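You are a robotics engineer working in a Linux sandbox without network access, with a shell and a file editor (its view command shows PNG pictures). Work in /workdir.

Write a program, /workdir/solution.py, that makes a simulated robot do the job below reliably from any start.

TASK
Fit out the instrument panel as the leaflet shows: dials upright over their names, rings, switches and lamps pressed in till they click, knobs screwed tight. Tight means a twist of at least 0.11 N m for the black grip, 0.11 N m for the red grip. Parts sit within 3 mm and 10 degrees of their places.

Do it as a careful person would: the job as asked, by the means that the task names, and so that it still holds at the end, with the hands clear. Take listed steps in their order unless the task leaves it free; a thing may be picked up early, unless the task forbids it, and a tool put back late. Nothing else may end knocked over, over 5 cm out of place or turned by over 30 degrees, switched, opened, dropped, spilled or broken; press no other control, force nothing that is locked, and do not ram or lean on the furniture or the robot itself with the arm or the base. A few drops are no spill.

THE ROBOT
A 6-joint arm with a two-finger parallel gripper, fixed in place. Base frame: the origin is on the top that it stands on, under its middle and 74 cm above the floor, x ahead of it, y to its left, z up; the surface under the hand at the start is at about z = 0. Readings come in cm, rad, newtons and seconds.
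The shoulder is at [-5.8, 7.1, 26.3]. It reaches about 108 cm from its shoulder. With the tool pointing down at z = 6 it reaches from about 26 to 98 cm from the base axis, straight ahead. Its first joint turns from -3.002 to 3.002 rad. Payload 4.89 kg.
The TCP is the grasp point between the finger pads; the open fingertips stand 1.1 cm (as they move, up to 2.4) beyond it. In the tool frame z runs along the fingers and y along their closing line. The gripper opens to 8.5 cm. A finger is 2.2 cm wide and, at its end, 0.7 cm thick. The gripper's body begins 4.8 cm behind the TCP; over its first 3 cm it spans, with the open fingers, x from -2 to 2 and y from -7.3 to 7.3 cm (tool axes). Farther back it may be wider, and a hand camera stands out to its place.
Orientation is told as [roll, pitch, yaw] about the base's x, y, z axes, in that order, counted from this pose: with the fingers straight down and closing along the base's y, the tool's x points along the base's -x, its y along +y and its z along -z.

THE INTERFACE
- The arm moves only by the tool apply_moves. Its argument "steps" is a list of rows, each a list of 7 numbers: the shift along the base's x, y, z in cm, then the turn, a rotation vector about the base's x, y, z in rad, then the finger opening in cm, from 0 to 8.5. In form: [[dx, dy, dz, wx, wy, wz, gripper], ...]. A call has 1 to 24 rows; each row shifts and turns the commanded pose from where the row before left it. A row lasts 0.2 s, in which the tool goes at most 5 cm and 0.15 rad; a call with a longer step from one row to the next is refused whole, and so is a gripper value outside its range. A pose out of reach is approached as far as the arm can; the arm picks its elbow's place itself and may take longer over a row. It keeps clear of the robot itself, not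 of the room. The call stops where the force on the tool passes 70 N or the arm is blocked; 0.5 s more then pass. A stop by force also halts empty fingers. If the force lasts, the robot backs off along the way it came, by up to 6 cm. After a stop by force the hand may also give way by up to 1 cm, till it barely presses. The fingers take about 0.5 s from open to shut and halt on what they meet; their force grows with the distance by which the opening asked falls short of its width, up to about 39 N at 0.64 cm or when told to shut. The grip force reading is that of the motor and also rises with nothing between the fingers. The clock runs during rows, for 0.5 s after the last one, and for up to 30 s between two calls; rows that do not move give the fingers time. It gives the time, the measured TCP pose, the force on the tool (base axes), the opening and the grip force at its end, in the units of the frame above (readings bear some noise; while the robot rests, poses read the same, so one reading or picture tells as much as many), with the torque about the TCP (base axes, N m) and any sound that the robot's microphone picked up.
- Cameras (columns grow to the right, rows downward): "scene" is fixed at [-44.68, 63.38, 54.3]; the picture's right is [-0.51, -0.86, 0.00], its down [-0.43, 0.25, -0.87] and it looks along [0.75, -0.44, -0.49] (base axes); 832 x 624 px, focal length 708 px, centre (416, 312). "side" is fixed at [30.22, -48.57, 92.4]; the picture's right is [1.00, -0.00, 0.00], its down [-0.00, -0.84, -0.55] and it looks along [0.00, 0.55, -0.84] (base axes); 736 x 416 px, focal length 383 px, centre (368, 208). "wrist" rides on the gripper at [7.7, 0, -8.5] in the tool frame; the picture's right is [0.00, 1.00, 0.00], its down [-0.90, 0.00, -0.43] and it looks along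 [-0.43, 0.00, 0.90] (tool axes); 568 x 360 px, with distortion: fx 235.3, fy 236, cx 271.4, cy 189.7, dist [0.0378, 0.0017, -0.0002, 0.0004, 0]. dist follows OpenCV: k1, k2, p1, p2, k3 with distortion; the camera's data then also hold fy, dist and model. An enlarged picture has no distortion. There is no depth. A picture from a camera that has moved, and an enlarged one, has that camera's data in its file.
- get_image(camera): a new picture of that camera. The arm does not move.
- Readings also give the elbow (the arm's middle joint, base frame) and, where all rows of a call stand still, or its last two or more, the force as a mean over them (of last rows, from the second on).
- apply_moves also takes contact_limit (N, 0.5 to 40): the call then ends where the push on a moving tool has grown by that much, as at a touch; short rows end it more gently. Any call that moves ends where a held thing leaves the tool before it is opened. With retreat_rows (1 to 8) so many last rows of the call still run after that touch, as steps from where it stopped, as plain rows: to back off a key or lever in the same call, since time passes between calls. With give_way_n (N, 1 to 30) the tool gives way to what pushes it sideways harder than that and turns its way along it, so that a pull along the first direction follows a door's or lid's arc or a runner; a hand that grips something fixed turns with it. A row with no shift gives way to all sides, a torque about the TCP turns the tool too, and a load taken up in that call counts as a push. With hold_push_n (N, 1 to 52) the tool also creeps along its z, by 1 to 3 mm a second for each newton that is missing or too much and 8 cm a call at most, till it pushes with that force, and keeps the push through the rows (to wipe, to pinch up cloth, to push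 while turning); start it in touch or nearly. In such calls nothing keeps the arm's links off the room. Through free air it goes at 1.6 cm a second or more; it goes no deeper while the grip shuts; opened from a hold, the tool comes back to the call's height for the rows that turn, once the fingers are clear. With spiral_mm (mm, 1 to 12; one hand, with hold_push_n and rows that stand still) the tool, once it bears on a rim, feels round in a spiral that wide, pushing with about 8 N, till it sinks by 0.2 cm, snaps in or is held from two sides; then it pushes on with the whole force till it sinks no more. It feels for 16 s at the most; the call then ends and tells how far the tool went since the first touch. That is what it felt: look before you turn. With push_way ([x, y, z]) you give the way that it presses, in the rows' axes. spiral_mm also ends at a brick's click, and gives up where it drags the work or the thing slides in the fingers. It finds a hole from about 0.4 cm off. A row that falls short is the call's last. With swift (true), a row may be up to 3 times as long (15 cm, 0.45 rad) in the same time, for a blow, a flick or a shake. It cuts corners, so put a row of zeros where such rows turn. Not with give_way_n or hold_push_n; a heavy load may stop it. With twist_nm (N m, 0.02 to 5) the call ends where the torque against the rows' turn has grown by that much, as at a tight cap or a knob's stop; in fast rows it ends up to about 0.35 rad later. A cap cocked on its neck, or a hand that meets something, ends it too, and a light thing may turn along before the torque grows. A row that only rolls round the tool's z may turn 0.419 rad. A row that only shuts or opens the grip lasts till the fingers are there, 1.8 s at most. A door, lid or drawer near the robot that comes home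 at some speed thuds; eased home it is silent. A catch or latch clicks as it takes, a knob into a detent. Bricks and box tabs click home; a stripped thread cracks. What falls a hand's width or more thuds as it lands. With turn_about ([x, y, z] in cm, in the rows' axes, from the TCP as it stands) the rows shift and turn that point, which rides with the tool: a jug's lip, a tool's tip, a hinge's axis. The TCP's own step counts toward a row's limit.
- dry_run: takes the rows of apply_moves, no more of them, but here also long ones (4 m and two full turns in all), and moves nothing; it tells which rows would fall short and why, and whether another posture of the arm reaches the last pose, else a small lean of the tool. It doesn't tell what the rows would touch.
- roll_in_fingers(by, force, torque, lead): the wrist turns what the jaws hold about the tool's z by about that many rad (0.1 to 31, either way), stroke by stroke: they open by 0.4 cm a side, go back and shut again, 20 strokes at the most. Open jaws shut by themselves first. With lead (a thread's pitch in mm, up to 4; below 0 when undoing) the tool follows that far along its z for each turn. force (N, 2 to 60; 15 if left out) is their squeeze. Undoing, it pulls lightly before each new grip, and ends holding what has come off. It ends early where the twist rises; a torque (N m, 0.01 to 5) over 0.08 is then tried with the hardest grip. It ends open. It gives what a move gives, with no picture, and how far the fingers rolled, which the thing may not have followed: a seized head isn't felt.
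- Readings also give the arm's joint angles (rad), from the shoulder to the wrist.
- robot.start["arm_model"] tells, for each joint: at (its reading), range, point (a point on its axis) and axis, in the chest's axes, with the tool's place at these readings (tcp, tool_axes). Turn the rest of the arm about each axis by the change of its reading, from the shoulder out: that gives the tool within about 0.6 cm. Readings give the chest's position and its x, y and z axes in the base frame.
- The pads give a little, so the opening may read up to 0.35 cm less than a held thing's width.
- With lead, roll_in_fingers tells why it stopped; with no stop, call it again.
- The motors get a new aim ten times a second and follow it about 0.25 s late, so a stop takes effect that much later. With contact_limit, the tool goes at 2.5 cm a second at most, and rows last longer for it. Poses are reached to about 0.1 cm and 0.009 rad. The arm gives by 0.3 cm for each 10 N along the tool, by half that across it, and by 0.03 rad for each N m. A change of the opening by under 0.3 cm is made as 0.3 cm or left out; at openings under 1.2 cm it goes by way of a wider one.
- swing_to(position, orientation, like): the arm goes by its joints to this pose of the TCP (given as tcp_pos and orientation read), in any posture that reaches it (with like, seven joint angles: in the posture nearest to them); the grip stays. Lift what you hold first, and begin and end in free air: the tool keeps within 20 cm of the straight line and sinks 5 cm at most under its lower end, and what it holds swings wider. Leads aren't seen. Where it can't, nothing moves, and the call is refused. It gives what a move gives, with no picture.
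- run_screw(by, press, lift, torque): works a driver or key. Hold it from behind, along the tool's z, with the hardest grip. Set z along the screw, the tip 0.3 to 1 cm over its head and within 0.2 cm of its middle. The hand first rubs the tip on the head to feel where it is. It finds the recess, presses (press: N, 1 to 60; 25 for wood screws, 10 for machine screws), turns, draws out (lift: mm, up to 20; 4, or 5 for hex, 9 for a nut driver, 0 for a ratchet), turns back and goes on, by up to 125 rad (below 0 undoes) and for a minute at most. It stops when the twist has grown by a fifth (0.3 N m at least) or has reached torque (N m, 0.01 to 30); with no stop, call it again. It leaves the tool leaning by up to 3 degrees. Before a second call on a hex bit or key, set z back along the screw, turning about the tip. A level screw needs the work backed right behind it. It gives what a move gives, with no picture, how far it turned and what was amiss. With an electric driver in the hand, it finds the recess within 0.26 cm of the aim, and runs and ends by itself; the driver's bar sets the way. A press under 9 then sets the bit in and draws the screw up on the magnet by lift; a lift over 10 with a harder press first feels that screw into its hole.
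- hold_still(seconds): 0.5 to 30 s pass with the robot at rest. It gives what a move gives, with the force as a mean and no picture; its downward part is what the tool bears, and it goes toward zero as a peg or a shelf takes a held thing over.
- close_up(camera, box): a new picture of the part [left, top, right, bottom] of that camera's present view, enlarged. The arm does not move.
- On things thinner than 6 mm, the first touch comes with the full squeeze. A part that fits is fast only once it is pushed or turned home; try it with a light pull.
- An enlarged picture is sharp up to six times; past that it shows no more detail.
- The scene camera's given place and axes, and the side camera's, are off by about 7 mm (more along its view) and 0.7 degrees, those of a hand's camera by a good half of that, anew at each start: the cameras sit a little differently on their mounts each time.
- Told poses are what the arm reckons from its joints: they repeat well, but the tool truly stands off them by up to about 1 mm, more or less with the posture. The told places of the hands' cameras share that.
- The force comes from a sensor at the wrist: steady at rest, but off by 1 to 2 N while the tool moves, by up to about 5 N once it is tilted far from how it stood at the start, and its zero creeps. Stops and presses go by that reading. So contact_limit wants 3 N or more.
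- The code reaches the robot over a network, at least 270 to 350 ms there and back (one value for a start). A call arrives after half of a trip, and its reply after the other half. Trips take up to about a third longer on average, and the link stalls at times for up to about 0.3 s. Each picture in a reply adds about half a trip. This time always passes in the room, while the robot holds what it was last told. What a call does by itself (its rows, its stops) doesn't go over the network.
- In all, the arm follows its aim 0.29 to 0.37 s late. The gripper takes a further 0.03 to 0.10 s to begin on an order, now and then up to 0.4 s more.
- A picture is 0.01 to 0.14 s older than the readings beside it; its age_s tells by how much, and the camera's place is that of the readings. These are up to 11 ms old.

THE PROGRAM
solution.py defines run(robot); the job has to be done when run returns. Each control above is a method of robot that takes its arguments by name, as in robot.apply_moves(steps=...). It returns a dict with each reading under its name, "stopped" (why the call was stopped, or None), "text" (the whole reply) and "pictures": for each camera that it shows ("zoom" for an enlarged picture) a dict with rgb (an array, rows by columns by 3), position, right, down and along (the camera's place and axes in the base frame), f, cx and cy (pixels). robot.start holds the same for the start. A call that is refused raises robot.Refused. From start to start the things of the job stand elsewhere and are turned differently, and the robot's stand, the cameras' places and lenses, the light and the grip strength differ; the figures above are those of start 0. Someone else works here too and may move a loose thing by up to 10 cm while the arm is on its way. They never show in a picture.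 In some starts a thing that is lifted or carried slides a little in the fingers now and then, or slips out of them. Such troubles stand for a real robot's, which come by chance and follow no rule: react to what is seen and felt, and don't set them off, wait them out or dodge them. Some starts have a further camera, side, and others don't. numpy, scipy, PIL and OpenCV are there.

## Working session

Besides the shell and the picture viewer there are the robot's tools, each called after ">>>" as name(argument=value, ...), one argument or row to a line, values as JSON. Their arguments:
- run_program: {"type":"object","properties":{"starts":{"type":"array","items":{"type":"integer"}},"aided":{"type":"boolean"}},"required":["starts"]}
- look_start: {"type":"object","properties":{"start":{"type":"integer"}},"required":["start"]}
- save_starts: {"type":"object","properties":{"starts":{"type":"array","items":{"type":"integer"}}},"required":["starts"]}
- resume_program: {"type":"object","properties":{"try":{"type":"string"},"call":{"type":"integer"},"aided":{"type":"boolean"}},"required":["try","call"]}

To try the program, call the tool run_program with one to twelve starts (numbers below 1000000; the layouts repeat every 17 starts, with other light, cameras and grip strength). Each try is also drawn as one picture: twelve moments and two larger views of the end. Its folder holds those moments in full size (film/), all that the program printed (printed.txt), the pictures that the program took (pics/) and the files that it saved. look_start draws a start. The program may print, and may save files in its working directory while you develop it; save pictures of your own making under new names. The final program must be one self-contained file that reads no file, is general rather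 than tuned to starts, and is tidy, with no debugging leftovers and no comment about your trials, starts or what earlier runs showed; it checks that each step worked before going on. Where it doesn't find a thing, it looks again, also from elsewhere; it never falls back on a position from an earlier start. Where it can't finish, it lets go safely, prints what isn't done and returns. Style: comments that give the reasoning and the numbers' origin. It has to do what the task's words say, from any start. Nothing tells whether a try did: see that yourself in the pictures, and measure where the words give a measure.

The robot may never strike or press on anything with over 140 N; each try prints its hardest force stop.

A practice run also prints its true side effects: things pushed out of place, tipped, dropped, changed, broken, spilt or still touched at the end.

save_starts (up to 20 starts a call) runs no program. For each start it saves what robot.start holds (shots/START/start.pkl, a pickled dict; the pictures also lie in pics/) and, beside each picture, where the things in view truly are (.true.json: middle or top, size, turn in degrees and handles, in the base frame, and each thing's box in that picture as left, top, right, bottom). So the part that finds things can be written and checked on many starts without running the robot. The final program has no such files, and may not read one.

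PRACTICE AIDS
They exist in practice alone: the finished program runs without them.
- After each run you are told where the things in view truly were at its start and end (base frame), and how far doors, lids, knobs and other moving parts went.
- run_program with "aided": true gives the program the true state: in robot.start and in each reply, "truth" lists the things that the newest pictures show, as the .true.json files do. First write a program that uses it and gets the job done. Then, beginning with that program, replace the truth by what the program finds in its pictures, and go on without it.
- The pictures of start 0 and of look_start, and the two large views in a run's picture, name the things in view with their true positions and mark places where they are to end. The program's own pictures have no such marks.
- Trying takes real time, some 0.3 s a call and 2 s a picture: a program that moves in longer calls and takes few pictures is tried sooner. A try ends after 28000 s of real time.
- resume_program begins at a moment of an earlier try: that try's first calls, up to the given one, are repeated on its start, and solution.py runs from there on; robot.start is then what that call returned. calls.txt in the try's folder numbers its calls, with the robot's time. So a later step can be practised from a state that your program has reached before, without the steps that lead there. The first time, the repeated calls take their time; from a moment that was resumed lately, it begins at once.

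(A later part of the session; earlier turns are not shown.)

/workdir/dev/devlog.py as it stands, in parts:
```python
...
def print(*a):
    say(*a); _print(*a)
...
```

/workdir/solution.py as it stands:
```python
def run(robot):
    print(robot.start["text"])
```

>>> resume_program(
  try="074_start13402",
  call=362,
)

```text
start 13402: the program ran to its end; ended at 642 s after 0 calls; force stops 1, the hardest at 71 N; side effects: none; picture: runs/075_start13402/film.png
truly, at the start (base frame, cm): fuel gauge middle [43.3, 19.5, 1.7], turned -54.0 degrees; speed gauge middle [20.5, 19.5, 1.7], turned -141.0 degrees; horizon gauge middle [35.3, 26.7, 1.7], turned -88.0 degrees; altitude gauge middle [12.0, 36.1, 1.7], turned -64.0 degrees; engine gauge middle [24.7, 28.1, 1.7], turned -92.0 degrees; starter key middle [43.5, -32.0, 2.6], turned -90.0 degrees; bezel ring middle [16.8, -12.3, 0.8], turned -92.0 degrees; bezel ring middle [19.5, -22.3, 0.8], turned -56.0 degrees; bezel ring middle [12.6, -34.1, 0.8], turned -93.0 degrees; bezel ring middle [43.9, -17.3, 0.8], turned -99.0 degrees; bezel ring middle [35.1, -34.8, 0.8], turned -53.0 degrees; toggle middle [43.5, 36.5, 2.6], turned -90.0 degrees; toggle middle [43.5, 32.0, 2.6], turned -90.0 degrees; toggle middle [43.5, 27.5, 2.6], turned -90.0 degrees; red lens middle [43.5, -36.5, 2.4], turned -90.0 degrees; green lens middle [43.5, -27.5, 2.4], turned -90.0 degrees
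truly, at the end (base frame, cm): fuel gauge middle [33.7, 13.7, 3.5], turned -89.0 degrees; speed gauge middle [39.5, 7.9, 3.5], turned -90.0 degrees; horizon gauge middle [40.8, 0.0, 3.5], turned -90.0 degrees; altitude gauge middle [39.5, -7.8, 3.5], turned -90.0 degrees; engine gauge middle [33.8, -13.7, 3.5], turned -90.0 degrees; starter key middle [43.5, -32.0, 2.6], turned -90.0 degrees; bezel ring middle [33.7, -13.7, 4.8], turned -63.0 degrees; bezel ring middle [40.7, 0.0, 4.8], turned 64.0 degrees; bezel ring middle [39.5, -7.8, 4.8], turned -33.0 degrees; bezel ring middle [39.5, 7.8, 4.8], turned -85.0 degrees; bezel ring middle [33.7, 13.7, 4.8], turned 7.0 degrees; toggle middle [43.5, 36.5, 2.6], turned -90.0 degrees; toggle middle [43.5, 32.0, 2.6], turned -90.0 degrees; toggle middle [43.5, 27.5, 2.6], turned -90.0 degrees; red lens middle [43.5, -36.5, 2.4], turned -90.0 degrees; green lens middle [43.5, -27.5, 2.4], turned -90.0 degrees
time_s: 641.8
tcp_pos: [33.73, -13.79, 7.83]
orientation: [-0.002, -0.005, 0.522]
contact_force: [-0.5, -0.2, 1.0]
mean force: [-2.31, 2.06, 18.06]
ft_torque: [0.01, -0.11, 0.0]
finger_gap: 3.91
gripper_force: 0.1
joint angles: [-0.913, 0.091, 0.0, 2.686, 2.779, 1.566, -1.435]
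elbow: [8.89, -2.6, 68.6]
joints allow a turn about the tool's z of: [4.363, -1.571]
chest position: [0.0, 0.01, 26.29]
chest axes: [[1.0, -0.0001, 0.0], [0.0001, 1.0, 0.0], [0.0, 0.0, 1.0]]
heard: snap
stops so far: 1, the hardest at 71 N
stopped in row 5: the force on the tool passed its limit at 71 N (the readings are from after the stop); the commanded pose is now the measured one
```

>>> resume_program(
  try="074_start13401",
  call=310,
)

```text
start 13401: the program ran to its end; ended at 564 s after 0 calls; force stops 0; side effects: none; picture: runs/076_start13401/film.png
truly, at the start (base frame, cm): fuel gauge middle [37.5, 30.8, 1.7], turned -77.0 degrees; speed gauge middle [15.8, 29.3, 1.7], turned -161.0 degrees; horizon gauge middle [36.9, 40.3, 1.7], turned -89.0 degrees; altitude gauge middle [21.4, 52.2, 1.7], turned -4.0 degrees; engine gauge middle [18.0, 38.5, 1.7], turned -121.0 degrees; starter key middle [43.5, -22.0, 2.6], turned -90.0 degrees; bezel ring middle [18.7, -14.2, 0.8], turned -107.0 degrees; bezel ring middle [24.8, -23.5, 0.8], turned -112.0 degrees; bezel ring middle [24.8, -35.7, 0.8], turned -122.0 degrees; bezel ring middle [33.2, -13.1, 0.8], turned -105.0 degrees; bezel ring middle [35.4, -26.2, 0.8], turned -104.0 degrees; toggle middle [43.5, 46.5, 2.6], turned -90.0 degrees; toggle middle [43.5, 42.0, 2.6], turned -90.0 degrees; toggle middle [43.5, 37.5, 2.6], turned -90.0 degrees; red lens middle [43.5, -26.5, 2.4], turned -90.0 degrees; green lens middle [43.5, -17.5, 2.4], turned -90.0 degrees
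truly, at the end (base frame, cm): fuel gauge middle [33.7, 23.7, 3.5], turned -89.0 degrees; horizon gauge middle [40.8, 10.0, 3.5], turned -90.0 degrees; altitude gauge middle [39.5, 2.3, 3.5], turned -90.0 degrees; engine gauge middle [33.7, -3.7, 3.5], turned -90.0 degrees; starter key middle [43.5, -22.0, 2.6], turned -90.0 degrees; bezel ring middle [18.7, -14.2, 0.8], turned -107.0 degrees; bezel ring middle [40.7, 10.0, 4.8], turned 23.0 degrees; bezel ring middle [32.7, -22.7, 0.8], turned -100.0 degrees; bezel ring middle [39.5, 17.8, 4.8], turned -60.0 degrees; bezel ring middle [33.7, 23.7, 4.8], turned -59.0 degrees; toggle middle [43.5, 46.5, 2.6], turned -90.0 degrees; toggle middle [43.5, 42.0, 2.6], turned -90.0 degrees; toggle middle [43.5, 37.5, 2.6], turned -90.0 degrees; red lens middle [43.5, -26.5, 2.4], turned -90.0 degrees; green lens middle [43.5, -17.5, 2.4], turned -90.0 degrees; black grip middle [37.9, -35.1, 0.9], turned -65.0 degrees
time_s: 563.9
tcp_pos: [32.74, -15.04, 11.41]
orientation: [-0.002, 0.005, 1.135]
contact_force: [0.2, 0.0, 0.4]
ft_torque: [0.02, 0.0, 0.0]
finger_gap: 4.52
gripper_force: 0.1
joint angles: [-0.962, 0.323, 0.0, 2.157, -0.656, -1.574, 1.045]
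elbow: [14.31, -10.7, 66.6]
joints allow a turn about the tool's z of: [1.92, -4.014]
chest position: [0.0, -0.01, 26.3]
chest axes: [[1.0, -0.0001, 0.0], [0.0001, 1.0, 0.0], [0.0, 0.0, 1.0]]
stopped in row 9: the held thing left the tool; the commanded pose is now the measured one
```

```bash
cd /workdir && cp bak/solution_074.py solution.py && cmp solution.py runs/074_start13396/solution.py && echo "identical to the tested file" && python3 -c "import solution; print(solution.run)" && grep -c "open(\|pickle\|truth" solution.py; wc -l solution.py
```

```text
identical to the tested file
<function run at 0x7fa96b3f00e0>
0
2189 solution.py
```

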